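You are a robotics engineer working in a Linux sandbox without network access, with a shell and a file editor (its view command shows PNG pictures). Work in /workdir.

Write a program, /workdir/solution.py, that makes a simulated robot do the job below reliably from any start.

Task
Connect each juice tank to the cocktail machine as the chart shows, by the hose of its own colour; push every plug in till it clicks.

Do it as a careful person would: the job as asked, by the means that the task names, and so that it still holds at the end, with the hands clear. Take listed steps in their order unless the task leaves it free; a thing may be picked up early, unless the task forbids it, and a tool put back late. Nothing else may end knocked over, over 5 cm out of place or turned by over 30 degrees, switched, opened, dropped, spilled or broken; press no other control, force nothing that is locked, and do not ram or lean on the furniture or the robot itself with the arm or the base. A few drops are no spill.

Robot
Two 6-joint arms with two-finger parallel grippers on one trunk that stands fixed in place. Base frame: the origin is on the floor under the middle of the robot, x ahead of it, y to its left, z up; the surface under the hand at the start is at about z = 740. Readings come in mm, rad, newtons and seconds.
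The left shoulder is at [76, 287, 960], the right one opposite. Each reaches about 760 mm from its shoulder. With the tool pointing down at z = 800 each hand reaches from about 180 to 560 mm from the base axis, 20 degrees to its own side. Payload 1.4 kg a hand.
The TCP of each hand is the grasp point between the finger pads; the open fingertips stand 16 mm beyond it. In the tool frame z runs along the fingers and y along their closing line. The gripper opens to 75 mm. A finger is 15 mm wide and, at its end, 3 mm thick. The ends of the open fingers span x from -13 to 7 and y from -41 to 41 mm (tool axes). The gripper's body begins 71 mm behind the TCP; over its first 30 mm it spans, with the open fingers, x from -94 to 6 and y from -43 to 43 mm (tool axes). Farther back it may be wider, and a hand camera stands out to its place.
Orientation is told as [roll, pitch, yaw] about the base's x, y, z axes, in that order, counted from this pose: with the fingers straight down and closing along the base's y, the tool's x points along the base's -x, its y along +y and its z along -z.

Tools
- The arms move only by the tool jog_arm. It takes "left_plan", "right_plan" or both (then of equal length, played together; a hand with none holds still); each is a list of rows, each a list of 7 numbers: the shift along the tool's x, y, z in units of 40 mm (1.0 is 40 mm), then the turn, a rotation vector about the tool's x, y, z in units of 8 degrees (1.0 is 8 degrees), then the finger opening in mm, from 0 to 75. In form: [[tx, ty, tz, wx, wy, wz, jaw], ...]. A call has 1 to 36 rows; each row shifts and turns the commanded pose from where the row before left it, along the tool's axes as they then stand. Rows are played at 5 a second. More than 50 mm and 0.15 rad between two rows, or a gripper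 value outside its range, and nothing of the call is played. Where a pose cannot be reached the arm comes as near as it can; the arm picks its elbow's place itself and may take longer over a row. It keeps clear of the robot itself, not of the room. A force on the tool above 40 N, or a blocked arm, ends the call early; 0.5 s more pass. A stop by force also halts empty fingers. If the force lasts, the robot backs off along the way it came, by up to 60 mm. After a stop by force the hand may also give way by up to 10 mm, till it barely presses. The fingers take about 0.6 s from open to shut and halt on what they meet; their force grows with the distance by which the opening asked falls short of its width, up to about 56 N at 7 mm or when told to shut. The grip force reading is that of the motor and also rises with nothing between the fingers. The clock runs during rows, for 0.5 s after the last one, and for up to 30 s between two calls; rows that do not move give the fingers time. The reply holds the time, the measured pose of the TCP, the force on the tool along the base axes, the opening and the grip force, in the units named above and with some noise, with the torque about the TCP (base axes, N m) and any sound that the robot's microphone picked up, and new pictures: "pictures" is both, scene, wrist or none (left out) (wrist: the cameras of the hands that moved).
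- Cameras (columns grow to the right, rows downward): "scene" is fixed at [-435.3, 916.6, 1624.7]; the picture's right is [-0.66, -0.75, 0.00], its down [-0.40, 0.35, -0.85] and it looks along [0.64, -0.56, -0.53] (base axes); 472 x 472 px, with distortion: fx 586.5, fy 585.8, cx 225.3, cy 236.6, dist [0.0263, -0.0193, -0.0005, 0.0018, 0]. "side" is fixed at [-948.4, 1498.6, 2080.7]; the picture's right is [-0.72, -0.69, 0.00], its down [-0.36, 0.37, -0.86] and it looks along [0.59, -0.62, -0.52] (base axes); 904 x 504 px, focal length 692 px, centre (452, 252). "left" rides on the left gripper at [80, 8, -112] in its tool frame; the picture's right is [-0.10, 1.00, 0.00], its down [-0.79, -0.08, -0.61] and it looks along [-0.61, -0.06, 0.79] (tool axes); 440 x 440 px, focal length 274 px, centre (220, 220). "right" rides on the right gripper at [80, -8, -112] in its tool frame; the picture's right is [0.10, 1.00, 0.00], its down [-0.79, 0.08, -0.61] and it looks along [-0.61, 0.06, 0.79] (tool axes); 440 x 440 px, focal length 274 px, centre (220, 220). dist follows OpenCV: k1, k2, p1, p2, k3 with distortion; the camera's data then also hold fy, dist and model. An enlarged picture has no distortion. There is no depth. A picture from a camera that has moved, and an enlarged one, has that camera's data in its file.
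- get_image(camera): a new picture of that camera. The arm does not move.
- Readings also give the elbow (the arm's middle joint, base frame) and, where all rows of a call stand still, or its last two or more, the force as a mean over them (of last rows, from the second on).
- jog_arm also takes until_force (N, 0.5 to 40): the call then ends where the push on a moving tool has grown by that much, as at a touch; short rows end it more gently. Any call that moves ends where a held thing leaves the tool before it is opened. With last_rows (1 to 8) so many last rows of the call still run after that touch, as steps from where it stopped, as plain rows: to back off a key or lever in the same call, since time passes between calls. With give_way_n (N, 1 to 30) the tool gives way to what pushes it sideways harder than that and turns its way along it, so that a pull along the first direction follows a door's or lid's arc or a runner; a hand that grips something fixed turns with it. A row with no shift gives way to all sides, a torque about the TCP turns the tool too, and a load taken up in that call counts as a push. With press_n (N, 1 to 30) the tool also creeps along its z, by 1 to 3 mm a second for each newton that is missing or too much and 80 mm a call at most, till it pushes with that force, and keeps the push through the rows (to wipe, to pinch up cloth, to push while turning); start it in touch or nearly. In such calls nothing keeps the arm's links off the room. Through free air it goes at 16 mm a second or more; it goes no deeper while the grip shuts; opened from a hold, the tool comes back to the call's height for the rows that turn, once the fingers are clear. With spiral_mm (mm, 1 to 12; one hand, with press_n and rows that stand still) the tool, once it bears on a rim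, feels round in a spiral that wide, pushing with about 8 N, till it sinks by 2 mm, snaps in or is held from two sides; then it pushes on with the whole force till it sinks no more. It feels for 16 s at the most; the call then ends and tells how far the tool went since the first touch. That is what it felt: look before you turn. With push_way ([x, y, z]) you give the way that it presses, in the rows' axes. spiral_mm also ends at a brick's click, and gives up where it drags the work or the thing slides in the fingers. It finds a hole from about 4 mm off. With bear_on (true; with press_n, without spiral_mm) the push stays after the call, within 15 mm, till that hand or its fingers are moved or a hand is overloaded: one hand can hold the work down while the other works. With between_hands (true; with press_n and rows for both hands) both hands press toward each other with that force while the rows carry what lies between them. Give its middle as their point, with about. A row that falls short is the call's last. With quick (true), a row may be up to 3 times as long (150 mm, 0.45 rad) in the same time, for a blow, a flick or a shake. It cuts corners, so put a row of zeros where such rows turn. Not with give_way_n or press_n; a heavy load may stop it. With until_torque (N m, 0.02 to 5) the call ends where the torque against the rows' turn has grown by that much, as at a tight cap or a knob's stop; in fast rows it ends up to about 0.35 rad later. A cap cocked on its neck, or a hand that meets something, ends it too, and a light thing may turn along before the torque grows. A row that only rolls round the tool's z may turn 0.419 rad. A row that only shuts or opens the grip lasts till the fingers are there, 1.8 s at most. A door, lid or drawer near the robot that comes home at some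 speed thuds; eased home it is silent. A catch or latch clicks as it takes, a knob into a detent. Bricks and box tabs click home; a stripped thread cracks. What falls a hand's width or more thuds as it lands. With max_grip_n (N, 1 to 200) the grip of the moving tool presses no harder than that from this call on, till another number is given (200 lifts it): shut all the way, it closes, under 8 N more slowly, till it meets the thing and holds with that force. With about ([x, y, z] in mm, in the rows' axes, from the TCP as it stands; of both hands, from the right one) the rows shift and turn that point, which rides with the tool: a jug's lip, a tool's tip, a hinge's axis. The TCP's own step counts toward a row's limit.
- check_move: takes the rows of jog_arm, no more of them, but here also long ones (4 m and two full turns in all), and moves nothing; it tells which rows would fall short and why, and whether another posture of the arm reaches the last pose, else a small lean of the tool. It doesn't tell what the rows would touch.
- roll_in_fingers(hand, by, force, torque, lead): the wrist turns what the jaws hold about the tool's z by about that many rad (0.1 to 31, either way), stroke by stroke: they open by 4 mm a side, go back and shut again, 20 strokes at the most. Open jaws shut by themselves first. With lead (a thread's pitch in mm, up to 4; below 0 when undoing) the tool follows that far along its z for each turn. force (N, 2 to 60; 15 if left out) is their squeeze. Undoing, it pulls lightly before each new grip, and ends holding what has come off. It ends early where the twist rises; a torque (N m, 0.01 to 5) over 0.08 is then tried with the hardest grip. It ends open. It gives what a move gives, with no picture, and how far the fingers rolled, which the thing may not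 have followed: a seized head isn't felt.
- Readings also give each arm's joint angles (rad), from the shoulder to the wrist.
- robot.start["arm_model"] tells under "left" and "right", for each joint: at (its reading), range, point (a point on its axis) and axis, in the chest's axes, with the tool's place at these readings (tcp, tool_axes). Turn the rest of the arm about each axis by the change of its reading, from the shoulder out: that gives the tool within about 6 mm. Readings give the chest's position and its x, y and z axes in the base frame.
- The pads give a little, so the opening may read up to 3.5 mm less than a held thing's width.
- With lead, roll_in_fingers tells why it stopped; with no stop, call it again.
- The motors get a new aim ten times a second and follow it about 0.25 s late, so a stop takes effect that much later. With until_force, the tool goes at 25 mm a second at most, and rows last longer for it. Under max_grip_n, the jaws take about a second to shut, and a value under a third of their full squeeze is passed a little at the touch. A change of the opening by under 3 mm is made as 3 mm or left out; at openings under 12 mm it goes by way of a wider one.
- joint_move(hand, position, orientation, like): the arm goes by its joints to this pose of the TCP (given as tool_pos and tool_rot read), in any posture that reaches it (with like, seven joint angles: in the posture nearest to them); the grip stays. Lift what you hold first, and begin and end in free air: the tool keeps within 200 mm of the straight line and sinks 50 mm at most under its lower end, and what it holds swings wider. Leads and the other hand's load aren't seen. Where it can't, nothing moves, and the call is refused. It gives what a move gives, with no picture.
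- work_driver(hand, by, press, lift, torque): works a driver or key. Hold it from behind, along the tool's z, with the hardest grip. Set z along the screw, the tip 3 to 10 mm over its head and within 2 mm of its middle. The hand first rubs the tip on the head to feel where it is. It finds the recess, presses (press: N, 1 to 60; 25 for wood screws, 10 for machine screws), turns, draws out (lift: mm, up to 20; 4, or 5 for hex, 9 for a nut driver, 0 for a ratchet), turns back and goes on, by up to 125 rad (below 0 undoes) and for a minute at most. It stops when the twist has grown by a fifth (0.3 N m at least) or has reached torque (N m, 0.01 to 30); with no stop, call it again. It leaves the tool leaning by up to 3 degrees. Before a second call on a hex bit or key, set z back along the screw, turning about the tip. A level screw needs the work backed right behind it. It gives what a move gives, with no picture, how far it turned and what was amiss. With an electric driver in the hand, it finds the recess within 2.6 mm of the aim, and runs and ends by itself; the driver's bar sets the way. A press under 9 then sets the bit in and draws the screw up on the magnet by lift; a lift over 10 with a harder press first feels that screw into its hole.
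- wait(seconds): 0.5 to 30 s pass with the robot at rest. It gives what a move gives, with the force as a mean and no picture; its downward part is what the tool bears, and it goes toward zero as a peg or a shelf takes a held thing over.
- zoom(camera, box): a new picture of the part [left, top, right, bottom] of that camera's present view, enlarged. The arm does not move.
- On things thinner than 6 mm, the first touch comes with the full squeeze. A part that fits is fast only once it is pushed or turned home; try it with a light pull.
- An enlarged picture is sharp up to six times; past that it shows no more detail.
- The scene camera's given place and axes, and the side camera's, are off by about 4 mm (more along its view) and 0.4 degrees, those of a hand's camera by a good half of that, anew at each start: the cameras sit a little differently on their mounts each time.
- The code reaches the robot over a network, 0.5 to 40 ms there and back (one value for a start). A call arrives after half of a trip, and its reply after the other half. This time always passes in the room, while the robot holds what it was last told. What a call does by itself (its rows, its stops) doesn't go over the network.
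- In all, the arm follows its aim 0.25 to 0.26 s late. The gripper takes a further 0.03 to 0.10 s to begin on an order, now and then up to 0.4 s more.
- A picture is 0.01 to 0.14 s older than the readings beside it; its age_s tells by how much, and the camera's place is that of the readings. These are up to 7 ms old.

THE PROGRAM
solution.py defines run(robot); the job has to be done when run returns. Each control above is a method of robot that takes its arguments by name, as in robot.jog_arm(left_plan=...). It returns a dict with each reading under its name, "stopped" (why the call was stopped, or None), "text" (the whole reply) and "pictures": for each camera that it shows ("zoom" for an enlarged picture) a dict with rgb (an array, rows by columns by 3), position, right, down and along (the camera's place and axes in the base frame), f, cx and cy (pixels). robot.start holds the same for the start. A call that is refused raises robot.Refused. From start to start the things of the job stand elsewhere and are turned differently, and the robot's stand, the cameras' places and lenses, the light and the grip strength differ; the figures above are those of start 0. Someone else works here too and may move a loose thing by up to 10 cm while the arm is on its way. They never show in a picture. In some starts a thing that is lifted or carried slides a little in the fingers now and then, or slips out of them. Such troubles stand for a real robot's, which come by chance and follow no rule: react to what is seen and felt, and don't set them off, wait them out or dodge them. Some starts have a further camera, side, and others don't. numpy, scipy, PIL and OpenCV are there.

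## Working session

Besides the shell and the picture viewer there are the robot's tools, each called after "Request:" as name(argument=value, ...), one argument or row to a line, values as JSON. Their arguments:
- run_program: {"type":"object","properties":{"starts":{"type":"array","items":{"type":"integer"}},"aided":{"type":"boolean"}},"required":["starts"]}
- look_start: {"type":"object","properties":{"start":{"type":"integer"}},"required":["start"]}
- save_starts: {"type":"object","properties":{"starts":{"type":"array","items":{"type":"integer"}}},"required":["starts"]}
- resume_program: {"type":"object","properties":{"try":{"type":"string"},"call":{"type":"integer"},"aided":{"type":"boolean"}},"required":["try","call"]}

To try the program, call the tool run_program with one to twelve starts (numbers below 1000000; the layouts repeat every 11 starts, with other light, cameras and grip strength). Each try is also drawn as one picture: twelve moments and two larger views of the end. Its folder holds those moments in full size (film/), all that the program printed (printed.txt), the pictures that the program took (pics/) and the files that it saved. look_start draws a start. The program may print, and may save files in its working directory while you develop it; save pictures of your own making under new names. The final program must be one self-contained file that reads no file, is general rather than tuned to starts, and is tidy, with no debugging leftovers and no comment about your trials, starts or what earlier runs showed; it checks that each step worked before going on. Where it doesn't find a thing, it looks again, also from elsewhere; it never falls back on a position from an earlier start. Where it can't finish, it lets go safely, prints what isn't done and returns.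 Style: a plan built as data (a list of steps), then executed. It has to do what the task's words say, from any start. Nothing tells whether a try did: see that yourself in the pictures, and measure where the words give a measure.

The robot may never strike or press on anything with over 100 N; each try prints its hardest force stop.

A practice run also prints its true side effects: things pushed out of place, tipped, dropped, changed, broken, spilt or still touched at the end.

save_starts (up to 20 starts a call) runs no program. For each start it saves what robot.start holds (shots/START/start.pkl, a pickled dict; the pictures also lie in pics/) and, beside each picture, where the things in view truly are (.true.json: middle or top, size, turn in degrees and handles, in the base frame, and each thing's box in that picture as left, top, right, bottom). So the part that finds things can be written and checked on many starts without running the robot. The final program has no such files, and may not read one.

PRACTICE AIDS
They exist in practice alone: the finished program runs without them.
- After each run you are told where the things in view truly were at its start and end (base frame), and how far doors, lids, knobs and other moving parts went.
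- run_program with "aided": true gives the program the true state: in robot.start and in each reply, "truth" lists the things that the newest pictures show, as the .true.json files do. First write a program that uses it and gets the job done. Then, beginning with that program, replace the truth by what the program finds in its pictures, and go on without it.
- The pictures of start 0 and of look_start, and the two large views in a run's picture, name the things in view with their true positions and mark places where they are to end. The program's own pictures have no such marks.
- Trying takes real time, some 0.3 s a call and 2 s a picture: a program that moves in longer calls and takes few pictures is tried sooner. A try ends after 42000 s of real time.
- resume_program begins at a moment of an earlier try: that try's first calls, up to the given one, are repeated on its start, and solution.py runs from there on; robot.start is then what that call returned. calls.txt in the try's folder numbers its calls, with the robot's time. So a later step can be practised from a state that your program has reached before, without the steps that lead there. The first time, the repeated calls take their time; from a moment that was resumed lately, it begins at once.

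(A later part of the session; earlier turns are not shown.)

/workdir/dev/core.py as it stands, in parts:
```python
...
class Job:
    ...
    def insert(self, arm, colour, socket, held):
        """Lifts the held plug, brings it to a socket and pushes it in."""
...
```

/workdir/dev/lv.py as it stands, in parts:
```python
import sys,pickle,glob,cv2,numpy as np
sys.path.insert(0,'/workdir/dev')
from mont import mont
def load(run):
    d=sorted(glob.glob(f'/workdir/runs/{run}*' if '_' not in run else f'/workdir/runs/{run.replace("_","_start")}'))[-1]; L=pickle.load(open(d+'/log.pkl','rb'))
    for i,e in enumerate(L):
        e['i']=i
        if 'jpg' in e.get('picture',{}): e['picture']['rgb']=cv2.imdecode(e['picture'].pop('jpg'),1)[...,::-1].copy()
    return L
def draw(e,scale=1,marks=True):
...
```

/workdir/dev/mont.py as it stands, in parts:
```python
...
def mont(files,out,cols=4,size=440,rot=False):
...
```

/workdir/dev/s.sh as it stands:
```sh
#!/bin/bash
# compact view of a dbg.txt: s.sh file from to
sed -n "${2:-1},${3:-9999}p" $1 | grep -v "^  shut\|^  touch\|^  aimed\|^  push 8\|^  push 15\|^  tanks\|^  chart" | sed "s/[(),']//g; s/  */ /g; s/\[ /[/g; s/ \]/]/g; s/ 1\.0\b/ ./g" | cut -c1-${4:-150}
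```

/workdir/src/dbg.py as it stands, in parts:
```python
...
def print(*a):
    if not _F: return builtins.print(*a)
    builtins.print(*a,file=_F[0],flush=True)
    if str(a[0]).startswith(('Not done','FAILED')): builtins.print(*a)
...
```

```bash
cd /workdir; ls -la runs/017_start0 | head -12; grep -h wall runs/017_start*/dbg.txt | tr '\n' ' '; cat dev/mont.py; dev/s.sh runs/017_start2/dbg.txt 7 75 170
```

```text
total 28156
drwxr-xr-x  4 agent agent     4096 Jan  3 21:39 .
drwxr-xr-x 43 agent agent     4096 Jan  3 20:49 ..
-rw-r--r--  1 agent agent    20244 Jan  1  1970 calls.txt
-rw-r--r--  1 agent agent    21594 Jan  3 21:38 dbg.txt
drwxr-xr-x  2 agent agent     4096 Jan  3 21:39 film
-rw-r--r--  1 agent agent  1108947 Jan  1  1970 film.png
-rw-r--r--  1 agent agent 27560036 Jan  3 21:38 log.pkl
drwxr-xr-x  2 agent agent    20480 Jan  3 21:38 pics
-rw-r--r--  1 agent agent       21 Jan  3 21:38 printed.txt
-rw-r--r--  1 agent agent    66230 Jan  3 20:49 solution.py
wall 2966 wall 2747 wall 1399 wall 1216 wall 1563 wall 1299 wall 2159 wall 1625 wall 2037 wall 3063 wall 755 import sys,cv2,numpy as np,glob,os
def mont(files,out,cols=4,size=440,rot=False):
    ims=[]
    for f in files:
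        im=cv2.imread(f) if isinstance(f,str) else f
        if rot: im=im[::-1,::-1].copy()
        s=size/max(im.shape[:2]); im=cv2.resize(im,None,fx=s,fy=s,interpolation=cv2.INTER_AREA if s<1 else cv2.INTER_CUBIC)
        c=np.zeros((size,size,3),np.uint8); c[:im.shape[0],:im.shape[1]]=im[:size,:size]
        if isinstance(f,str): cv2.putText(c,os.path.basename(f)[:-4],(3,14),0,.5,(0,255,255),1)
        ims.append(c)
    while len(ims)%cols: ims.append(np.zeros_like(ims[0]))
    cv2.imwrite(out,np.vstack([np.hstack(ims[i:i+cols]) for i in range(0,len(ims),cols)]))
if __name__=='__main__':
    mont(sys.argv[4:],'/workdir/tmp/a.png',int(sys.argv[1]),int(sys.argv[2]),int(sys.argv[3]))
STEP connect [orange 6] call 46
 scan -22 True [r -77 187 4 . o -89 14 -18 . o -71 71 -19 . y -108 -35 -4 . y -112 -96 -3 .]
 shift red [-76.82 187.28] 4 to [-80. 229.28]
 hover [-77.47 186.13 9.02] 5 1 0.88 True hand 4 46 [-1.93 0. 13.61]
 down n57 [-86.6 184. 17.2] p46 F [0. 2. 2.] o 26.9 [-1.8 -1.4 0.8] 0.7
 laid n59 [-90.4 229.4 18.4] p46 F [-1. -1. 2.] o 15.4
 scan -22 True [o -89 14 -18 . o -70 71 -19 . y -108 -35 -4 . y -112 -96 -3 . b -99 -199 -17 0.6]
 shift yellow [-107.57 -35.4] -4 to [-95. -59.4]
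 hover [-108.18 -34.81 9.31] -4 1 0.88 True hand -4 46 [-1.97 0. 13.57]
 down n76 [-119.1 -33.3 16.7] p46 F [0. 1. 2.] o 26.9 [-0.1 0.6 0.1] -0.1
 laid n78 [-106.1 -57.9 16.8] p46 F [0. 2. -0.] o 15.4
 scan -22 True [o -89 14 -18 . o -71 71 -19 . y -111 -96 0 . y -96 -58 -8 . b -99 -198 -18 .]
 scan 42 True [o -89 14 -18 . o -70 71 -19 . y -111 -96 -1 . y -97 -58 -8 . b -99 -198 -19 .]
 hover [-89.88 13.83 9.14] -18 1 0.88 True hand -18 46 [-1.94 0. 13.6]
 down n96 [-100.3 17.3 16.4] p46 F [0. 1. 2.] o 26.7 [0. 0. 0.2] -0.2
 held [0.2 0.1 0.59 0. -0.26 0.13] 0.93 True [0.53 -0.65 -1.23]
 push 26 n114 [-18.7 -28.3 49.6] p47 F [-24. -1. -1.] o 15.4 [20.7 -6.6 3.4] snap
 eased n116 [-25. -22.9 47.2] p46 F [-2. -1. 2.] o 15.4 [14.2 -0.3 0.4]
 scan -22 True [o -54 83 23 . y -111 -96 0 . y -97 -58 -8 0.9 b -99 -198 -19 .]
 gap 6 0.81 [0.16 -0.01 0.02] . True
STEP connect [orange 2] call 123
 scan 190 True [g -122 339 -3 . g -132 305 -45 . r -83 230 6 . r -84 261 -5 . o -54 82 23 .]
 scan 82 True [r -83 231 6 . r -84 262 -4 . o -54 83 23 . y -111 -97 0 . y -97 -59 -7 0.9]
 hover [-54.42 82.57 8.9] 23 0 0.91 True hand 23 46 [-1.88 -0. 13.66]
 down n140 [-62.1 75.6 18.4] p46 F [-2. 1. 2.] o 26.9 [-2.3 -3.4 -0.4] 1.9
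 held [-1.28 -0.25 0.55 0. -0.8 -0.12] 0.61 True [-0.66 0.03 -0.3]
 push 26 n159 [-17.6 191. 53.5] p47 F [-23. -1. -0.] o 15.4 [19. 0.9 4.7] snap
 eased n161 [-22.7 190.3 49.8] p46 F [-1. 0. 3.] o 15.4 [13.7 -0.2 0.4]
 scan 190 True [g -122 339 -3 . g -132 305 -45 . r -83 230 6 . r -84 261 -5 .]
 gap 2 0.9 [0.28 -0.22 0.05] 0.9 True
STEP connect [yellow 4] call 168
 scan 68 True [r -83 231 6 . r -84 262 -5 0.9 y -111 -96 0 . y -97 -59 -8 .]
 scan -77 True [y -111 -96 -1 . y -97 -58 -8 . b -119 -255 -19 . b -99 -198 -19 .]
 hover [-97.11 -58.11 9.27] -8 1 0.94 True hand -8 46 [-1.96 0. 13.58]
 down n188 [-107.5 -60.1 19.5] p46 F [-1. 2. 2.] o 27.6 [-2.8 -3.4 -1.2] 2.8
 held [-0.68 -0.43 0.67 0. -1.48 -1.09] 0.56 True [-0.05 -0.05 -0.85]
 push 26 n203 [-16.3 71.2 52.6] p47 F [-25. 1. 0.] o 15.4 [21. 4. 3.5] snap
 eased n205 [-21.8 69.1 50.] p46 F [-2. 0. 2.] o 15.4 [15.4 1.3 0.3]
 scan 68 True [r -83 231 6 . r -84 262 -5 . y -80 -70 -40 .]
 gap 4 0.81 [0.24 0.15 0.02] . True
STEP connect [yellow 9] call 212
 scan -190 True [y -80 -69 -40 . b -119 -254 -19 . b -99 -197 -20 . p -100 -368 18 .]
 shift blue [-99.17 -197.33] -20 to [-95. -227.33]
 hover [-99.56 -197.02 9.19] -20 0 0.94 True hand -20 46 [-1.96 -0. 13.58]
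 down n226 [-110.5 -193.9 16.2] p46 F [0. 1. 2.] o 26.7 [0.5 -0.7 0.1] -0.4
 laid n228 [-106.5 -227.9 18.4] p46 F [-0. 1. 1.] o 15.4
 scan -190 True [y -81 -69 -40 . b -116 -260 0 . b -99 -227 -11 . p -100 -368 18 .]
 scan -69 True [y -80 -69 -40 . b -99 -228 -10 . b -116 -261 0 0.8]
 hover [-80.73 -68.98 8.97] -40 1 0.88 True hand -40 46 [-1.94 0. 13.6]
 down n244 [-88.8 -62.9 16.6] p46 F [-0. 0. 0.] o 27.1 [-0.8 -0.5 0.6] 0.2
```

```bash
cd /workdir; cat > dev/multi.py <<'EOF'
# multi.py RUN "starts" cols size "regex of STEP line" [offset]: the first picture(s) after a STEP line
import sys,re
sys.path.insert(0,'/workdir/dev')
from lv import *
run,starts,cols,size,pat=sys.argv[1],eval(sys.argv[2]),int(sys.argv[3]),int(sys.argv[4]),sys.argv[5]
offs=eval(sys.argv[6]) if len(sys.argv)>6 else [0]
ims=[]
for s in starts:
    t=open(f'/workdir/runs/{run}_start{s}/dbg.txt').read()
    m=re.search(pat+r'.*call (\d+)',t)
    if not m: continue
    P=[e for e in load(f'{run}_{s}') if e['tag']=='look' and e['n']>int(m[1])]
    for o in offs:
        im=draw(P[o],size/440,0); cv2.putText(im,f's{s}',(3,34),0,.6,(0,255,255),2); ims.append(im)
mont(ims,'/workdir/tmp/a.png',cols,size)
EOF
python3 dev/multi.py 017 "[0,1,2,3,4,5,7,8,10]" 3 440 "STEP connect \['red', 1\]"
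```

```text
(no output)
```

View /workdir/tmp/a.png

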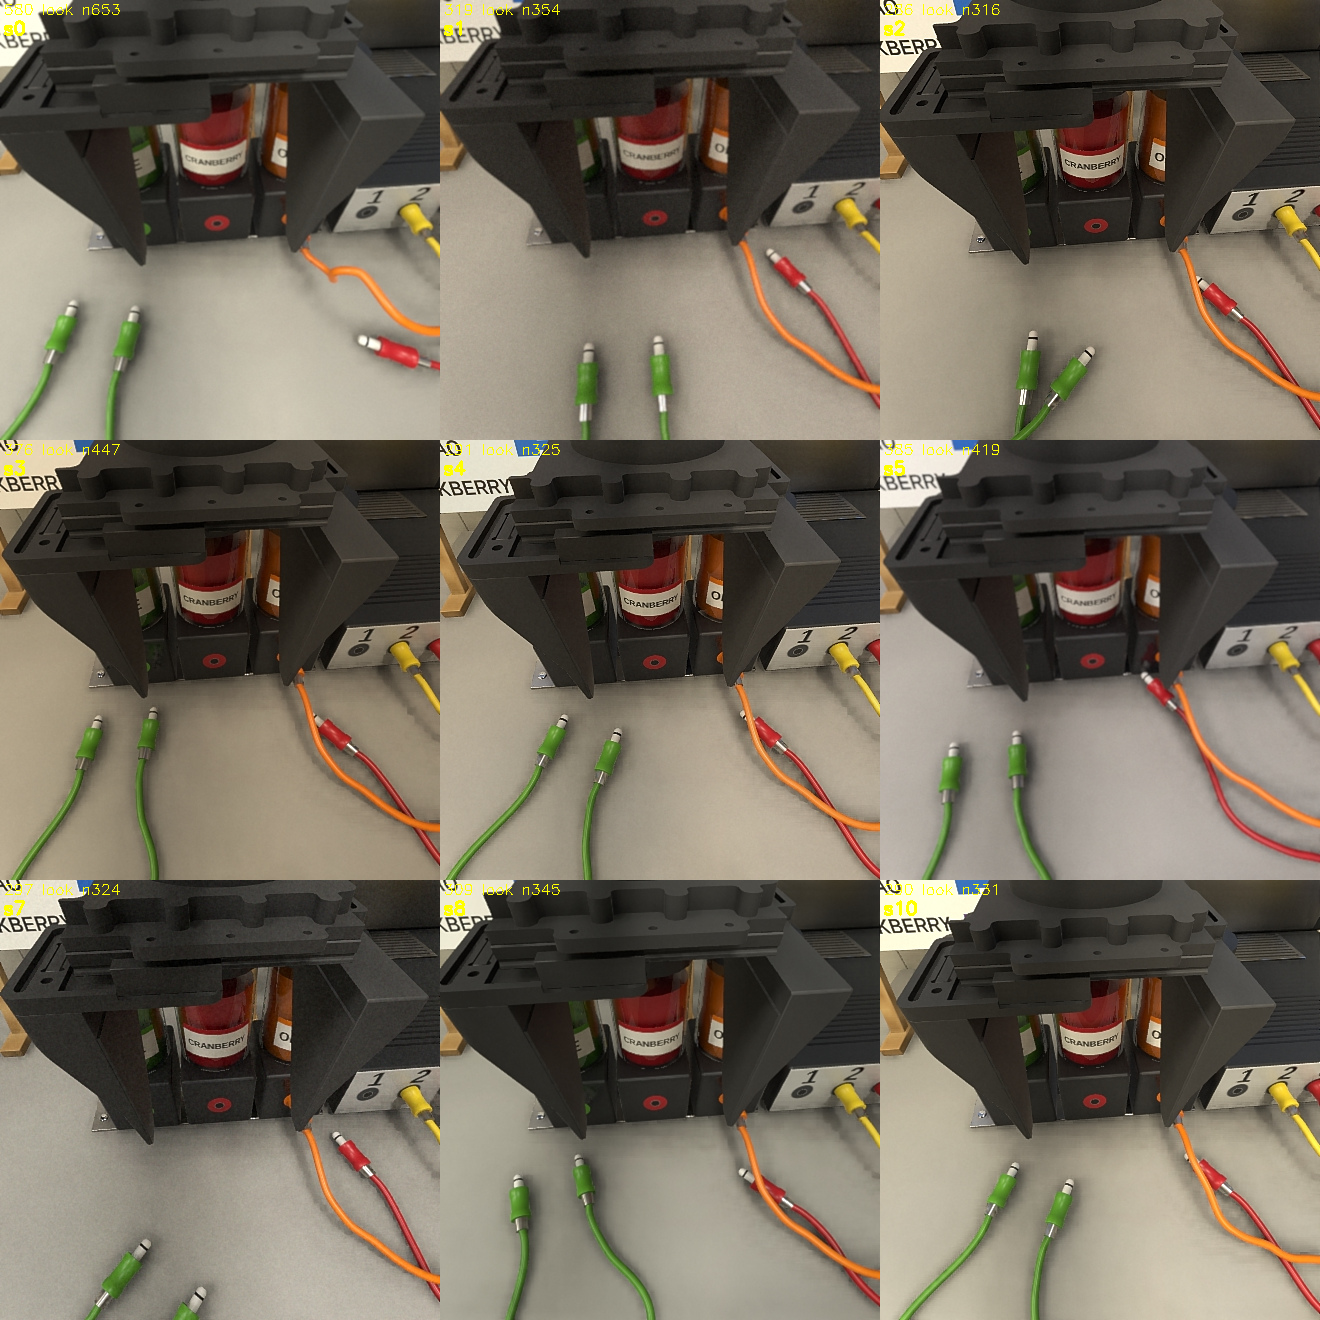

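```bash
cd /workdir; cat > dev/k.sh <<'EOF'
#!/bin/bash
# key lines only: k.sh RUN_START from to width
f=/workdir/runs/${1/_/_start}/dbg.txt
grep -n "" $f | sed -n "${2:-1},${3:-9999}p" | grep "STEP conn\|Trying\|shift\|held\|FAILED\|STOP.*force\|hover\|gap" | sed "s/[(),']//g; s/  */ /g; s/\[ /[/g; s/ \]/]/g; s/ True.*//; s/Trying again/!!/; s/connect //" | cut -c1-${4:-100}
EOF
chmod +x dev/k.sh; for s in 0 6 9; do echo "== $s"; dev/k.sh 017_$s | awk '/STEP \[red/{exit}1' | head -62; done
```

```text
== 0
8:STEP [orange 6] call 46
10: shift red [-70.9 173.82] 18 to [-65. 233.82]
11: hover [-70.47 172.98 8.53] 18 0 0.94
17: hover [-92.88 33.73 8.92] -36 0 0.91
20: held [-0.12 -0.01 0.83 -0. -1.18 0.2] 0.65
28: gap 6 0.81 [0.19 0.15 0.04] 1.0
29:STEP [orange 2] call 108
31: shift red [-89.87 202.03] 56 to [-95. 226.03]
32: hover [-89.36 201.55 8.74] 56 1 0.88
38: hover [-26.81 141.76 9.41] 27 -1 0.82
41: held [0.41 0.57 -0.11 0. 5.66 1.38] 0.5
50: gap 2 0.9 [-0.4 -0.07 0.03] 0.95
51:STEP [yellow 4] call 168
53: shift red [-97.94 224.01] 60 to [-95. 230.01]
54: hover [-97.51 223.7 8.74] 60 0 0.91
60: hover [-128.23 -98.67 8.93] 44 1 0.91
63: held [-0.03 -0.22 1.46 -0. -0.47 -0.01] 0.61
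71: shift blue [-95.23 -200.84] 7 to [-95. -224.84]
72: hover [-96.17 -199.97 9.01] 6 1 0.82
85: hover [-71.94 -63.85 9.02] -35 1 0.88
88: held [-0.67 -0.11 0. 0. -1. -0.31] 0.93
90:!!: the left hand is held off its goal by [-17. -3. 5.] mm.
92: gap 4 0.92 [-0.51 0.28 0.05] 1.0 False
93:STEP [yellow 9] call 316
96: shift yellow [-138.76 175.06] 87 to [-95. -58.94]
97: hover [-136.91 176.3 10.04] 92 -5 0.72
103: shift yellow [-172.42 116.99] 111 to [-95. -63.01]
104: hover [-169.66 118.3 8.99] 114 -1 0.97 False hand 81 0 [-2.5 -0. 8.49]
105:!!: the left arm cant reach [-178. 117. 57.].
108: shift yellow [-172.43 118.12] 112 to [-95. -61.88]
109: hover [-170.04 118.38 8.8] 114 -1 1.0 False hand 82 0 [-2.5 -0. 8.5]
110:!!: the left arm cant reach [-178. 117. 57.].
113: shift yellow [-172.53 118.09] 112 to [-95. -61.91]
114: hover [-169.97 118.33 8.63] 114 -1 0.97 False hand 82 0 [-2.5 0. 8.5]
115:!!: the left arm cant reach [-178. 117. 57.].
118: shift yellow [-172.55 117.98] 112 to [-95. -62.02]
119: hover [-170.02 118.45 8.76] 114 -1 1.0 False hand 82 0 [-2.5 0. 8.5]
120:!!: the left arm cant reach [-178. 117. 57.].
124: shift yellow [-171.77 118.25] 113 to [-95. -61.75]
125: hover [-171.8 118.29 9.] 111 -1 0.97
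131: shift yellow [-30.38 72.94] 42 to [-65. -65.06]
132: hover [-29.91 74.15 9.59] 40 -3 0.76
138: shift yellow [-32.88 -49.85] -18 to [-65. -85.85]
139: hover [-32.66 -50.07 8.86] -17 -1 1.0
140:!!: the right hand is held off its goal by [3. 5. 16.] mm.
143: shift yellow [-32.9 -49.9] -17 to [-65. -85.9]
144: hover [-32.71 -50.17 8.89] -17 -1 1.0
145:!!: the right hand is held off its goal by [3. 6. 16.] mm.
148: shift yellow [-32.82 -49.96] -17 to [-65. -85.96]
149: hover [-32.77 -50.22 9.05] -17 -1 0.79
155: hover [-40.01 -58.96 9.18] -22 -1 0.85
158: held [-0.35 0.14 0.52 -0. 2.39 1.03] 0.62
166: gap 9 0.9 [-1.08 0.67 0.03] 0.8
== 6
8:STEP [orange 6] call 46
10: shift red [-47.66 200.84] 10 to [-65. 230.84]
11: hover [-47.81 199.64 8.83] 11 0 0.85
16: shift yellow [-150.35 26.82] 81 to [-95. -63.18]
17: hover [-149.38 27.34 9.37] 81 0 0.79
22: shift yellow [-72.72 -36.49] 44 to [-80. -66.49]
23: hover [-72.72 -36.51 8.41] 43 0 0.52
29: hover [-71.88 24.43 8.88] 15 0 0.94
32: held [-0.38 -0.33 0.9 -0. -1.61 -0.79] 0.65
40: gap 6 0.81 [0.37 0.03 0.05] 1.0
41:STEP [orange 2] call 146
44: hover [-58.72 92.99 8.83] 27 0 0.97
47: held [-0.67 -0.23 0.46 0. -0.72 -0.41] 0.61
57: gap 2 0.89 [0.17 0.02 0.03] 0.95
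58:STEP [yellow 4] call 190
61: hover [-99.29 -96.11 10.39] -23 -1 0.85
64: held [0.41 0.08 0.96 0. 2.04 -0.08] 0.92
80: hover [-83.13 -67.48 9.01] -40 1 0.91
83: held [-0.03 -0.31 0.67 0. -1.09 0.1] 0.65
84:!!: the right arm cant reach [-91. 228. 84.].
94: shift yellow [-6.28 98.05] 31 to [-65. -63.95]
95: hover [-4.59 94.63 8.45] 29 0 0.12
96:!!: the yellow plug isnt where it was seen.
98: gap 4 0.9 [-0.43 -0.13 0.04] 0.8 False
99:STEP [yellow 9] call 340
103: shift yellow [-2.6 78.98] 32 to [-65. -65.02]
104:!!: the yellow plug lies out of reach.
106: shift blue [-182.85 -148.54] -2 to [-95. -250.54]
107: hover [-180.67 -149.65 8.62] -2 0 1.0 False hand -2 0 [-2.5 0. 8.53]
112: shift blue [-91.5 -214.1] 16 to [-95. -226.1]
113: hover [-91.57 -214.29 8.64] 16 0 0.91
118: shift blue [-159.48 -93.77] 45 to [-95. -225.77]
119: hover [-158.77 -94.48 8.8] 46 0 0.88
126: shift yellow [-2.68 82.36] 33 to [-65. -67.64]
127:!!: the yellow plug lies out of reach.
137: shift yellow [-10.57 81.87] 33 to [-65. -62.13]
138:!!: the yellow plug lies out of reach.
148: shift yellow [-11.4 81.94] 33 to [-65. -68.06]
149:!!: the yellow plug lies out of reach.
152: shift yellow [-10.56 82.53] 33 to [-65. -67.47]
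153:!!: the yellow plug lies out of reach.
163: shift yellow [-10.81 81.96] 32 to [-65. -68.04]
164:!!: the yellow plug lies out of reach.
174: shift yellow [-2. 82.26] 32 to [-65. -67.74]
175:!!: the yellow plug lies out of reach.
179: shift yellow [-3.71 81.18] 34 to [-65. -62.82]
180:!!: the yellow plug lies out of reach.
190: shift yellow [-0.79 82.67] 32 to [-65. -67.33]
191:!!: the yellow plug lies out of reach.
192:FAILED the yellow plug isnt home in its tank
== 9
9:STEP [orange 6] call 46
11: shift red [-63.49 206.72] -8 to [-65. 230.72]
12: hover [-64.33 205.73 8.99] -8 0 0.91
18: hover [-104.97 56.51 9.21] -7 1 0.91
21: held [-0.94 -0.17 1.09 -0. -0.75 0.19] 0.56
29: gap 6 0.81 [0.19 0.05 0.06] 1.0
30:STEP [orange 2] call 105
33: hover [-81.85 114.36 9.12] 40 1 0.97
36: held [-0.2 -0.26 1. 0. -0.76 -0.39] 0.52
44: gap 2 0.9 [0.27 -0.24 0.05] 0.95
45:STEP [yellow 4] call 147
47: shift blue [-59.22 -165.09] -22 to [-65. -231.09]
48: hover [-59.69 -164.11 9.03] -23 1 0.91
54: hover [-95.75 -75.59 8.81] 12 1 0.91
57: held [-0.45 -0.38 0.98 -0. -0.63 0.31] 0.56
73: hover [-82.65 -72.12 9.] -41 1 0.91
76: held [-0.54 -0.55 0.41 0. -0.66 -0.15] 0.65
78:!!: the right arm was stopped on its way.
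81:!!: the right arm was stopped on its way.
84:!!: the right arm was stopped on its way.
87:!!: the right arm was stopped on its way.
90:!!: the right arm was stopped on its way.
93:!!: the right arm was stopped on its way.
96:!!: the right arm was stopped on its way.
99:!!: the right arm was stopped on its way.
102:!!: the right arm was stopped on its way.
105:!!: the right arm was stopped on its way.
107:FAILED the yellow plug isnt home in its port
```

```bash
cd /workdir; sed -n 76,84p runs/017_start9/dbg.txt | cut -c1-420; for s in 1 3 7 8; do echo "== $s"; dev/k.sh 017_$s | grep -v "hover.* 0\.[6-9][0-9]*$\|hover.* 1.0$\|held.* 0\.[5-9][0-9]*$\|gap" | awk '/STEP \[green 0/{exit} (/STEP \[red 1/ && '$s'==3){exit} 1' | head -40; done
```

```text
  held [-0.54 -0.55  0.41  0.   -0.66 -0.15] 0.65 True [-0.36  0.28  0.51]
   STOP None chest axes: [[1.0, 0.0, 0.0], [0.0, 1.0, 0.0], [0.0, 0.0, 1.0]]
Trying again: the right arm was stopped on its way.
   STOP None chest axes: [[1.0, 0.0, 0.0], [0.0, 1.0, 0.0], [0.0, 0.0, 1.0]]
   STOP None chest axes: [[1.0, 0.0, 0.0], [0.0, 1.0, 0.0], [0.0, 0.0, 1.0]]
Trying again: the right arm was stopped on its way.
   STOP None chest axes: [[1.0, 0.0, 0.0], [0.0, 1.0, 0.0], [0.0, 0.0, 1.0]]
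   STOP None chest axes: [[1.0, 0.0, 0.0], [0.0, 1.0, 0.0], [0.0, 0.0, 1.0]]
Trying again: the right arm was stopped on its way.
== 1
8:STEP [orange 6] call 46
10: shift red [-103.73 190.51] 15 to [-95. 226.51]
16: shift yellow [-61.14 21.17] 0 to [-65. -62.83]
35:STEP [orange 2] call 123
52:STEP [yellow 4] call 164
67:STEP [yellow 9] call 205
69: shift blue [-101.24 -158.85] -18 to [-95. -224.85]
88:STEP [red 5] call 260
101:!!: the left hand is held off its goal by [-2. 1. -2.] mm.
116:STEP [red 1] call 351
133:STEP [blue 7] call 391
148:STEP [blue 10] call 431
151: shift blue [-82.4 -215.78] -44 to [-80. -227.78]
157: shift purple [-80.03 -298.51] 3 to [-80. -310.51]
176:STEP [green 3] call 506
== 3
8:STEP [orange 6] call 46
10: shift red [-99.32 197.13] 17 to [-95. 227.13]
16: shift red [-80.77 140.45] 0 to [-80. 230.45]
35:STEP [orange 2] call 119
50:STEP [yellow 4] call 162
64: shift blue [-113.81 -180.52] 62 to [-95. -228.52]
70: shift blue [-146.4 -168.57] 33 to [-95. -228.57]
76: shift blue [-76.14 -219.56] 28 to [-80. -231.56]
77: hover [-76.03 -217.61 9.29] 26 -1 0.3
78:!!: the blue plug isnt where it was seen.
81:STEP [yellow 9] call 247
96:STEP [red 5] call 289
98: shift blue [-76.08 -219.54] 28 to [-80. -231.54]
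99: hover [-75.64 -217.78 9.34] 26 -1 0.36
100:!!: the blue plug isnt where it was seen.
102: shift blue [-76.24 -219.21] 30 to [-80. -231.21]
103: hover [-77.05 -218.15 8.63] 26 0 0.39
104:!!: the blue plug isnt where it was seen.
106: shift blue [-76.21 -219.35] 29 to [-80. -231.35]
107: hover [-76.48 -217.74 9.17] 26 -1 0.33
108:!!: the blue plug isnt where it was seen.
110: shift blue [-76.21 -219.22] 29 to [-80. -231.22]
111: hover [-75.52 -217.46 9.32] 27 -1 0.39
112:!!: the blue plug isnt where it was seen.
115: shift red [-80.69 217.55] 5 to [-80. 229.55]
121:!!: the left arm was stopped on its way.
129:!!: the red plug doesnt sit well in the fingers.
132: shift red [-102.18 297.53] 11 to [-95. 291.53]
== 7
8:STEP [orange 6] call 46
10: shift red [-52.22 197.54] -7 to [-65. 233.54]
29:STEP [orange 2] call 103
46:STEP [yellow 4] call 147
61:STEP [yellow 9] call 189
63: shift blue [-129.11 -184.89] 1 to [-95. -226.89]
82:STEP [red 5] call 246
90:!!: the left hand is held off its goal by [-1. 2. -3.] mm.
105:STEP [red 1] call 321
120:STEP [blue 7] call 363
135:STEP [blue 10] call 404
150:STEP [green 3] call 442
== 8
8:STEP [orange 6] call 46
10: shift red [-48.7 210.18] -12 to [-65. 234.18]
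16: shift yellow [-89.37 -32.68] 2 to [-95. -62.68]
35:STEP [orange 2] call 127
50:STEP [yellow 4] call 168
65:STEP [yellow 9] call 212
67: shift purple [-53.59 -212.31] 0 to [-65. -230.31]
73: shift blue [-133.39 -196.21] 7 to [-95. -238.21]
76:!!: the right arm was stopped near its goal.
78: shift blue [-133.33 -196.32] 7 to [-95. -238.32]
97:STEP [red 5] call 300
112:STEP [red 1] call 342
115: shift red [-89.31 170.67] 45 to [-95. 230.67]
136:STEP [blue 7] call 401
142: held [-0.45 1. -0.33 0. -7.14 -0.11] 0.3
144:!!: the blue plug doesnt sit well in the fingers.
146: shift purple [-32.12 -297.02] -3 to [-65. -333.02]
152: shift purple [-42.54 -245.62] -5 to [-65. -311.62]
181:STEP [blue 10] call 524
183: shift purple [-49.34 -311.54] -55 to [-65. -329.54]
202:STEP [green 3] call 578
```

```bash
cd /workdir; grep -h "gap" runs/017_start*/dbg.txt | awk '{print}' | sed 's/  */ /g' | sort -k2,2n | awk '{printf "%s |", substr($0,5)} END{print ""}' | sed 's/\[ /[/g; s/True/T/g' | cut -c1-3500; echo; grep -h "snap" runs/017_start*/dbg.txt | awk '{print $2}' | sort | uniq -c; grep -c "eased" runs/017_start*/dbg.txt | awk -F: '{s+=$2}END{print s}'; grep -n -B7 -A3 "STOP.*force" runs/017_start[57]/dbg.txt | cut -c15-140 | head -50
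```

```text
 1 0.81 [0.3 -0.75 0.07] 0.9 T | 1 0.85 [0.1 -0.79 0.05] 0.9 T | 1 0.88 [-0.08 -0.4 0.05] 1.0 T | 2 0.88 [0.16 -0.15 0.03] 1.0 T | 2 0.88 [0.19 -0.25 0.03] 1.0 T | 2 0.88 [0.19 -0.26 0.04] 0.9 T | 2 0.89 [0.11 -0.33 0.05] 0.9 T | 2 0.89 [0.17 0.02 0.03] 0.95 T | 2 0.9 [0.01 -0.2 0.05] 0.8 T | 2 0.9 [0.1 -0.02 0.04] 0.9 T | 2 0.9 [0.15 -0.35 0.05] 1.0 T | 2 0.9 [0.27 -0.24 0.05] 0.95 T | 2 0.9 [0.28 -0.22 0.05] 0.9 T | 2 0.9 [-0.4 -0.07 0.03] 0.95 T | 3 0.81 [0.21 0.22 0.07] 1.0 T | 3 0.81 [0.25 0.03 0.06] 1.0 T | 3 0.81 [0.37 0.13 0.03] 1.0 T | 4 0.15 [0.39 0.16 0.05] 0.21 T | 4 0.29 [0.14 0.02 0.02] 0.29 T | 4 0.34 [0.24 0.01 0.02] 0.29 T | 4 0.74 [0.22 0.02 0.03] 0.5 False | 4 0.81 [0.02 0.23 0.03] 1.0 T | 4 0.81 [0.07 0.4 0.05] 1.0 T | 4 0.81 [0.24 0.15 0.02] 1.0 T | 4 0.81 [0.27 0.43 0.05] 1.0 T | 4 0.9 [-0.43 -0.13 0.04] 0.8 False | 4 0.92 [-0.51 0.28 0.05] 1.0 False | 5 0.81 [0.16 -0.02 0.07] 1.0 T | 5 0.81 [-0.05 0.28 0.06] 1.0 T | 5 0.81 [-0.06 0.19 0.07] 1.0 T | 5 0.81 [0.18 0.19 0.05] 1.0 T | 5 0.81 [0.21 0.29 0.06] 1.0 T | 5 0.81 [0.23 0.17 0.05] 1.0 T | 5 0.81 [0.28 0.04 0.07] 1.0 T | 5 0.83 [-0.04 0.45 0.06] 1.0 T | 5 0.85 [-0.35 -0.02 0.05] 1.0 T | 6 0.81 [0.16 -0.01 0.02] 1.0 T | 6 0.81 [0.13 0.35 0. ] 1.0 T | 6 0.81 [0.18 0.24 0.03] 1.0 T | 6 0.81 [0.19 0. 0.02] 1.0 T | 6 0.81 [0.19 0.05 0.06] 1.0 T | 6 0.81 [0.19 0.13 0.03] 1.0 T | 6 0.81 [0.19 0.15 0.04] 1.0 T | 6 0.81 [0.24 0.16 0.03] 1.0 T | 6 0.81 [0.37 0.03 0.05] 1.0 T | 6 0.82 [0.26 -0. 0.06] 1.0 T | 6 0.83 [-0.2 -0.08 0.03] 1.0 T | 7 0.81 [0.1 -0.02 0.07] 1.0 T | 7 0.81 [0.13 -0.12 0.07] 1.0 T | 7 0.81 [0.24 -0.02 0.08] 1.0 T | 9 0.86 [0.06 0.88 0.04] 0.8 T | 9 0.86 [0.12 0.43 0.03] 0.95 T | 9 0.86 [0.19 0.27 0.03] 1.0 T | 9 0.86 [0.2 0.16 0.04] 0.9 T | 9 0.87 [0.17 0.71 0.03] 0.95 T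 | 9 0.88 [-0.18 0.65 0.03] 0.75 T | 9 0.88 [0.15 0.55 0.04] 0.9 T | 9 0.89 [0.14 0.28 0.04] 0.9 T | 9 0.9 [-1.08 0.67 0.03] 0.8 T | 10 0.83 [0.11 0.39 0.06] 1.0 T | 10 0.84 [0.07 0.4 0.05] 1.0 T | 10 0.86 [0.02 0.48 0.04] 0.9 T |

      1 15
     52 26
     10 36
66
5/dbg.txt-143-  laid n435 [-82.1 203.3  41.7] p54 F [ 17. -12. -13.] o 5.8
5/dbg.txt-144-  scan 270 True [('g', -88, 349, 6, 1.0), ('g', -94, 409, 6, 0.9), ('r', -22, 214, 38, 1.0)]
5/dbg.txt-145-  scan 214 True [('g', -88, 349, 6, 0.9), ('g', -94, 409, 5, 0.8), ('r', -22, 215, 37, 1.0)]
5/dbg.txt-146-  shift red [-21.88 214.54] 37 to [-65.   262.54]
5/dbg.txt-147-  hover [-21.6  214.84   8.97] 37 1 0.7 True hand 22 46 [-31.79   0.    43.86]
5/dbg.txt-148-  down n452 [-62.4 182.   18.4] p46 F [-2.  3.  2.] o 35.8 [-3.1 -3.2 -0.4] 2.5
5/dbg.txt-149-  shut n453 [-62.4 181.1  18.1] p46 F [-1.  1.  2.] o 5.5
5/dbg.txt:150:   STOP stopped in row 14 (left hand): the force on the tool passed its limit at 40 N (the readings are from aft
5/dbg.txt-151-Trying again: the left arm was stopped on its way.
5/dbg.txt-152-  scan 270 True [('g', -88, 349, 6, 1.0), ('g', -94, 409, 6, 0.9)]
5/dbg.txt-153-  scan 215 True [('g', -88, 349, 6, 1.0), ('g', -94, 410, 5, 0.9)]

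7/dbg.txt-165-STEP connect ['green', 0] call 487
7/dbg.txt-166-  scan 350 True []
7/dbg.txt-167-  scan 237 True [('g', -74, 237, 34, 0.6)]
7/dbg.txt-168-  shift green [-73.71 237.03] 34 to [-80.   309.03]
7/dbg.txt-169-  hover [-73.09 236.67   8.72] 34 0 0.52 True hand 34 46 [-1.98  0.   13.57]
7/dbg.txt-170-  down n500 [-77.5 231.5  23.8] p48 F [-3.  0.  5.] o 26.8 [-8.5 -1.8 -1.8] 7.4
7/dbg.txt-171-  shut n501 [-75.5 231.   25.9] p48 F [-4.  0.  6.] o 13.0
7/dbg.txt:172:   STOP stopped in row 13 (left hand): the force on the tool passed its limit at 46 N (the readings are from aft
7/dbg.txt-173-Trying again: the left arm was stopped on its way.
7/dbg.txt-174-  scan 350 True []
7/dbg.txt-175-  scan 237 True [('g', -66, 240, 33, 0.7)]
```

```bash
cd /workdir; cat > dev/t15.py <<'EOF'
import sys
sys.path.insert(0,'/workdir/dev')
from lv import *
np.set_printoptions(suppress=True,linewidth=170,precision=2)
for s in eval(sys.argv[2]):
    L=load(f'{sys.argv[1]}_{s}'); c=0
    for e in L:
        if e['tag']=='jog' and ('out of reach' in e['reply']['text'] or e['reply']['stopped'] and 'blocked' not in e['reply']['stopped']):
            t=[l for l in e['reply']['text'].split('\n') if 'reach' in l or 'stopped' in l]
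            print(s,e['i'],e['n'],e['side'],len(e['rows']),e['pose'][:3,3].round(),e['joints'],t[0][:260]); c+=1
            if c>2: break
print(np.array(L[0]['start']['arm_model']['left']['range']).T)
EOF
python3 dev/t15.py 017 "range(11)"; sed -n 97,104p runs/017_start1/dbg.txt | cut -c1-150; python3 - <<'EOF'
import sys
sys.path.insert(0,'/workdir/dev')
from lv import *
np.set_printoptions(suppress=True,linewidth=170,precision=1)
from collections import Counter
C=Counter()
for s in range(11):
    L=load(f'017_{s}'); seq=[]
    for i,e in enumerate(L):
        if e['tag']=='miss':
            seq.append(e['miss'])
            if i+2>=len(L) or L[i+2]['tag']!='miss':
                C[(len(seq),L[i-1]['jaw']<5)]+=1
                if len(seq)>=5 and L[i-1]['jaw']<5: print(s,L[i-1]['n'],L[i-1]['side'],L[i-1]['pose'][:3,3].round(),*seq)
                seq=[]
print(sorted(C.items()))
EOF
```

```text
3 299 355 left 8 [-139.  228.   42.] [ 0.27  0.2   2.91 -0.74  1.77  0.18] left hand out of reach, approached as far as the arm can: row 2 (row 2: the arm would meet the robot's body; short by 8.0 mm and 0.0 rad)
5 415 454 left 30 [-86. 180.  61.] [ 0.62  0.31  2.43 -0.19  2.15  0.88] stopped in row 14 (left hand): the force on the tool passed its limit at 40 N (the readings are from after the stop); the commanded pose is now the measured one
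5 589 644 left 3 [-26. 230.  33.] [ 0.39  0.51  2.37 -0.5   1.97  0.43] stopped in row 1 (left hand): the force on the tool passed its limit at 47 N (the readings are from after the stop); the commanded pose is now the measured one
7 465 502 left 23 [-78. 242.  31.] [ 0.22  0.37  2.69 -0.75  1.87  0.43] stopped in row 13 (left hand): the force on the tool passed its limit at 46 N (the readings are from after the stop); the commanded pose is now the measured one
8 213 240 right 7 [-146. -190.   56.] [ 0.48  0.04  2.88 -0.58  1.77  0.21] right hand out of reach, approached as far as the arm can: row 2 (row 2: the arm would meet the robot's body; short by 3.0 mm and 0.0 rad)
9 226 254 right 30 [-101.  195.   92.] [1.13 0.96 1.08 0.7  2.25 1.05] right hand out of reach, approached as far as the arm can: row 19 (row 19: the arm would meet the other arm; short by 8.0 mm and 0.0 rad)
9 229 258 right 4 [-101.  195.   93.] [1.13 0.96 1.07 0.71 2.25 1.05] right hand out of reach, approached as far as the arm can: row 1 (row 1: the arm would meet the other arm; short by 11.0 mm and 0.0 rad)
9 231 261 right 4 [-101.  195.   93.] [1.13 0.96 1.07 0.71 2.25 1.05] right hand out of reach, approached as far as the arm can: row 1 (row 1: the arm would meet the other arm; short by 14.0 mm and 0.0 rad)
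[[-2.58 -1.54  0.    0.03 -1.54  0.03 -2.06]
 [ 3.02  2.06  0.    3.05  1.54  3.11  2.06]]
  push 8 n292 [-35.   23.1  48.1] p45 F [-15.   5.   3.] o 15.2 [ 2.5  0.7 -0.2] 
  eased n294 [-38.   21.1  47.1] p45 F [0. 0. 1.] o 15.2 [-0.5 -1.7 -1.4]
  held [ 0.06 -0.06  0.08 -0.    0.06 -0.02] 0.92 True [-1.05 -0.37 -1.05]
  laid n309 [-78.2 107.9  18.7] p46 F [ 0. -0.  2.] o 15.2
Trying again: the left hand is held off its goal by [-2.  1. -2.] mm.
  scan 22 True [('r', -70, 111, 1, 1.0), ('r', -79, 149, -5, 0.9)]
  scan 130 True [('g', -138, 278, 0, 1.0), ('r', -79, 149, -4, 1.0), ('r', -70, 110, 3, 1.0)]
  hover [-69.77 109.97   8.67] 3 -1 0.85 True hand 3 46 [-1.92 -0.   13.62]
0 95 left [-45. -22.  47.] [0.1 0.9 1.2] [ 0.9 -0.2  0.8] [ 0.1  0.8 -0.6] [-0.4  0.  -0.8] [-0.5 -0.  -0.7] [-0.5  0.3 -1.2]
0 154 left [-43. 190.  51.] [ 2.9 -0.9  1.2] [-3.   0.6 -3.3] [2.  0.6 0.5] [ 0.5 -1.4  0.9] [ 0.5 -0.   0.2]
0 560 right [ -44. -191.   54.] [2.3 3.9 1. ] [-1.6  0.4 -1.5] [1.2 0.2 1.2] [-1.8 -0.4 -1.8] [2.1 1.  1.8] [-0.   0.5 -0.5]
1 308 left [-44.  24.  48.] [ 1.6 -1.   4.6] [-1.7  0.1 -1.7] [-0.6  1.5 -1.7] [ 0.5  1.  -0.4] [ 0.9 -1.4  1. ] [-1.6  1.5 -2.2]
1 537 left [-48. 112.  48.] [-0.3  1.4  1. ] [ 0.7 -0.7  1.4] [-0.1  1.3 -0.6] [-1.2  0.2 -1.3] [-0.3  0.  -0.1]
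2 110 right [-44. -23.  48.] [2.3 1.7 4.9] [-1.5 -1.9 -0.9] [-0.  -0.6 -0.9] [-1.4 -0.6 -1.9] [-0.   0.   0.2]
2 155 left [-40. 190.  51.] [ 1.4 -0.7  1.7] [-2.5  1.3 -2.7] [ 2.7 -1.   1.7] [ 0.5 -0.7  0.2] [-1.2  0.8 -2. ] [ 1.2 -0.1  0.8]
2 300 left [-41.  23.  49.] [0.6 1.8 1.2] [ 0.4 -0.9  0.6] [ 1.2 -1.2  1.4] [-2.1  0.4 -1.4] [ 0.1 -0.8  0.4] [0.1 0.6 0.3]
3 276 right [ -41. -190.   48.] [0.3 2.3 2.2] [-2.9 -1.4 -2. ] [2.5 1.4 1.8] [-1.  -0.8 -1.8] [ 1.6 -0.1  0.8] [1.4 0.4 0.1]
4 309 left [-46.  22.  46.] [-0.3  0.2  0.9] [ 1.4 -0.6  2.1] [-1.3  0.1 -2.4] [-2.2  1.  -3.7] [ 1.  -0.2 -0.7] [-0.7 -0.2 -1.2]
5 307 right [ -44. -190.   51.] [-0.4  2.3  0.3] [ 0.1 -0.8 -1.1] [-1.  -0.8  0.1] [-0.2  0.   0.7] [-0.7 -0.3 -1.3] [ 0.5 -0.3  2. ]
5 385 left [-45.  22.  45.] [ 3.2 -5.1  7.5] [ 3.1 -3.2  4.7] [5.  2.5 1.5] [2.  0.  0.9] [ 1.8 -0.2  0.7] [ 0.4 -0.6  0.5]
5 403 left [-45.  23.  46.] [ 3.3 -2.2  5.8] [3.  1.  2.4] [ 2.3 -1.5  2.7] [ 1.5 -0.7  1.2] [ 2.  -2.1  1.8] [ 0.5  0.8 -0.4]
6 133 left [-42. -21.  50.] [1.2 0.9 3.5] [ 0.  -0.7 -0.4] [ 0.4  0.4 -1.2] [-1.1  1.2 -1.6] [ 1.5 -1.3  0.7] [-0.2  0.8 -1.2]
6 175 left [-43. 191.  50.] [ 1.8 -3.1  1. ] [-2.2  1.7 -1.7] [ 1.2 -0.3  1.1] [-0.7  0.4 -2. ] [ 2.8 -1.2  2. ] [-0.4 -0.1  0.3]
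6 222 right [-44.  69.  46.] [-0.3 -0.5  3.4] [-0.4  0.4  1.5] [ 0.4 -1.3  0. ] [-0.1 -0.5 -0.8] [0.4 0.5 0.8] [0.9 1.6 0.8]
6 289 right [-49.  71.  56.] [-6.9 10.9  4.1] [-6.5 11.   1.7] [-6.1 11.3  0.8] [-6.  10.5  0.9] [-5.8 10.1  1.1] [-5.6  8.3  4.9]
7 132 left [-45. 190.  53.] [-0.  -0.7  1.6] [ 0.5 -0.8 -1.1] [-1.7  0.4 -2. ] [ 0.3 -0.4  2.1] [-1.   0.4  0.2]
7 233 right [ -40. -189.   52.] [0.3 1.3 2.9] [-0.8  0.3 -1.5] [2.  0.9 0. ] [-2.6 -1.3 -3.9] [1.2 0.3 1.4] [0.1 0.8 1.3]
7 277 left [-42.  24.  49.] [-0.6  0.9  1.2] [ 3.  -0.7  2.3] [-1.5 -1.1 -1.6] [-2.4  1.1 -3.3] [ 3.3 -1.4  1.5] [-0.7  1.9 -2.6]
7 350 left [-43. 270.  50.] [-1.4 -4.9 -1.5] [-1.4 -1.7  0.5] [-0.9  0.9 -1.1] [0.1 1.7 0. ] [0.1 0.2 0.7] [-0.7 -0.1  0.2]
7 474 left [-43. 111.  49.] [3.6 0.6 3.3] [-4.8  1.6 -2.1] [ 3.3 -2.3  0.9] [-3.4  0.5 -4.3] [ 0.9 -1.8 -0.3] [ 2.2 -0.7  1.2]
8 491 right [-42. -67.  46.] [3.  0.8 0.9] [-1.5 -1.4 -3.1] [-1.5 -0.2 -2.2] [-1.4 -1.9 -3. ] [ 0.   0.4 -1.3] [ 0.7 -0.2 -1.2]
9 134 left [-43. 191.  49.] [ 1.1 -1.5  2. ] [-2.   1.4 -1.9] [ 1.6 -3.2  1.4] [-1.4  0.5 -1.3] [ 1.2 -0.1  0.6]
[((1, np.False_), 20), ((1, True), 4), ((2, np.False_), 105), ((2, True), 24), ((3, np.False_), 26), ((3, True), 15), ((4, np.False_), 9), ((4, True), 6), ((5, np.False_), 7), ((5, True), 5), ((6, np.False_), 9), ((6, True), 19)]
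```

```bash
cd /workdir; python3 - <<'EOF'
import sys,re
sys.path.insert(0,'/workdir/dev')
from lv import *
np.set_printoptions(suppress=True,linewidth=170,precision=2)
S=[]
for s in range(11):
    L=load(f'017_{s}'); seq=[]
    for i,e in enumerate(L):
        if e['tag']=='miss':
            seq.append(e['miss'])
            if i+2>=len(L) or L[i+2]['tag']!='miss':
                if np.abs(seq).max()<7: S.append((L[i-1]['jaw']<5,np.array(seq)))
                seq=[]
G=np.array([.9,.7,.6,.6,.5,.5])
for held in (True,False):
  Q=[q for h,q in S if h==held]
  print(held,len(Q),'first miss mean',np.mean([q[0] for q in Q],0),np.std([q[0] for q in Q],0))
  for ax in range(3):
    best=[]
    mu=np.mean([q[0,ax] for q in Q])
    for a in np.arange(.5,2.3,.1):
      for sn in np.arange(.2,2,.1):
        for sb in np.arange(.2,3,.2):
          ll=0
          for q in Q:
            m=q[:,ax]; n=len(m); u=np.r_[0,np.cumsum(-G[:n-1]*m[:-1])]; r=m-a*u-mu
            ll+=(r@r-sb**2/(sn**2+n*sb**2)*r.sum()**2)/sn**2+(n-1)*np.log(sn**2)+np.log(sn**2+n*sb**2)
          best.append((ll,a,sn,sb))
    print(ax,np.array(min(best)))
for s in range(11):
    t=open(f'runs/017_start{s}/dbg.txt').read()
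    for m in re.finditer(r'touch (n\d+).*\[([^\]]*)\]\n((?:.*(?:push|STOP).*\n)*)  eased.*\[([^\]]*)\]',t):
        v=np.array(m[2].split(),float)
        if 'snap' not in m[3] or np.hypot(v[1],v[2]-.4)>1.5: print(s,m[1],v,'snap' in m[3],m[3].count('push'),m[4])
EOF
```

```text
True 68 first miss mean [0.77 0.04 2.14] [1.21 1.75 1.51]
0 [368.36   0.8    1.1    1.  ]
1 [262.68   1.     0.7    1.6 ]
2 [467.5   0.9   1.2   1.6]
False 172 first miss mean [-0.25 -1.52  0.98] [2.24 1.52 1.87]
0 [850.73   0.5    1.     2.  ]
1 [766.17   0.5    1.1    1.4 ]
2 [787.87   0.5    1.     1.8 ]
1 n291 [ 0.  -1.  -1.4] False 1 -0.5 -1.7 -1.4
3 n431 [ 2.2 -0.4  1.9] True 4 16.8  0.8 -0. 
5 n386 [-1.9  2.5 -2.9] False 1 -2.   2.6 -2.4
5 n404 [-1.3  2.4  0.8] True 3 14.4  2.1  1.5
6 n134 [ 1.4 -0.1  2.3] True 3 16.4  1.8  0.2
6 n223 [ 0.5 -1.8 -1.7] True 3 16.5 -1.6  1.1
7 n309 [ 0.4 -2.2  0.2] True 3 15.9  0.9  0.6
8 n492 [1.7 1.9 3.5] False 4 1.1 2.4 3.3
8 n511 [2.1 1.3 1.9] True 4 17.6 -2.   0.4
```

```bash
cd /workdir; python3 dev/multi.py 017 "[1,7,8]" 3 400 "STEP connect \['blue', 10\]"; cp tmp/a.png tmp/b.png; python3 dev/multi.py 017 "[1,7,8]" 3 400 "STEP connect \['green', 0\]" "[1]"; cp tmp/a.png tmp/c.png; python3 dev/multi.py 017 "[3,4,10]" 3 400 "STEP connect \['red', 5\]" "[0]";python3 - <<'EOF'
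import sys,re
sys.path.insert(0,'/workdir/dev')
from lv import *
ims=[]
for s in (3,4,10):
    t=open(f'/workdir/runs/017_start{s}/dbg.txt').read()
    m=re.search(r"STEP connect \['red', 5\].*call (\d+)",t)
    P=[e for e in load(f'017_{s}') if e['tag']=='look' and e['n']<int(m[1])]
    ims.append(draw(P[-1],400/440,0))
cv2.imwrite('tmp/a.png',np.vstack([cv2.imread('tmp/b.png'),cv2.imread('tmp/c.png'),np.hstack(ims)]))
EOF
for s in 1 7 8; do grep -A3 "STEP connect \['blue', 10\]" runs/017_start$s/dbg.txt | grep scan | head -1| tr -d "(),'"; done; for s in 1 2 3 4 5 7 8 10; do grep -A3 "STEP connect \['red', 1\]" runs/017_start$s/dbg.txt | grep -o "('r'[^)]*" | tail -1 | tr -d "(),'\n"; grep -A3 "STEP connect \['orange', 2\]" runs/017_start$s/dbg.txt | grep -o "('o'[^)]*" | tail -1| tr -d "(),'"; done
```

```text
  scan -270 True [b -82 -216 -43 1.0 p -80 -299 2 1.0 p -77 -359 3 1.0]
  scan -270 True [b -89 -242 -46 1.0 p -102 -316 -71 1.0 p -161 -329 -72 1.0]
  scan -270 True [b -98 -263 -53 1.0 p -96 -355 -55 1.0 p -49 -312 -55 1.0]
r -58 138 26 1.0o -62 104 30 1.0
r -77 156 34 1.0o -54 83 23 1.0
r -79 157 37 1.0o -56 86 24 1.0
r -76 165 34 1.0o -66 97 30 1.0
r -26 197 30 0.9o -39 148 30 1.0
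r -54 136 22 1.0o -92 120 44 1.0
r -89 171 45 0.8o -63 95 28 1.0
r -79 161 35 0.9o -56 88 28 1.0
```

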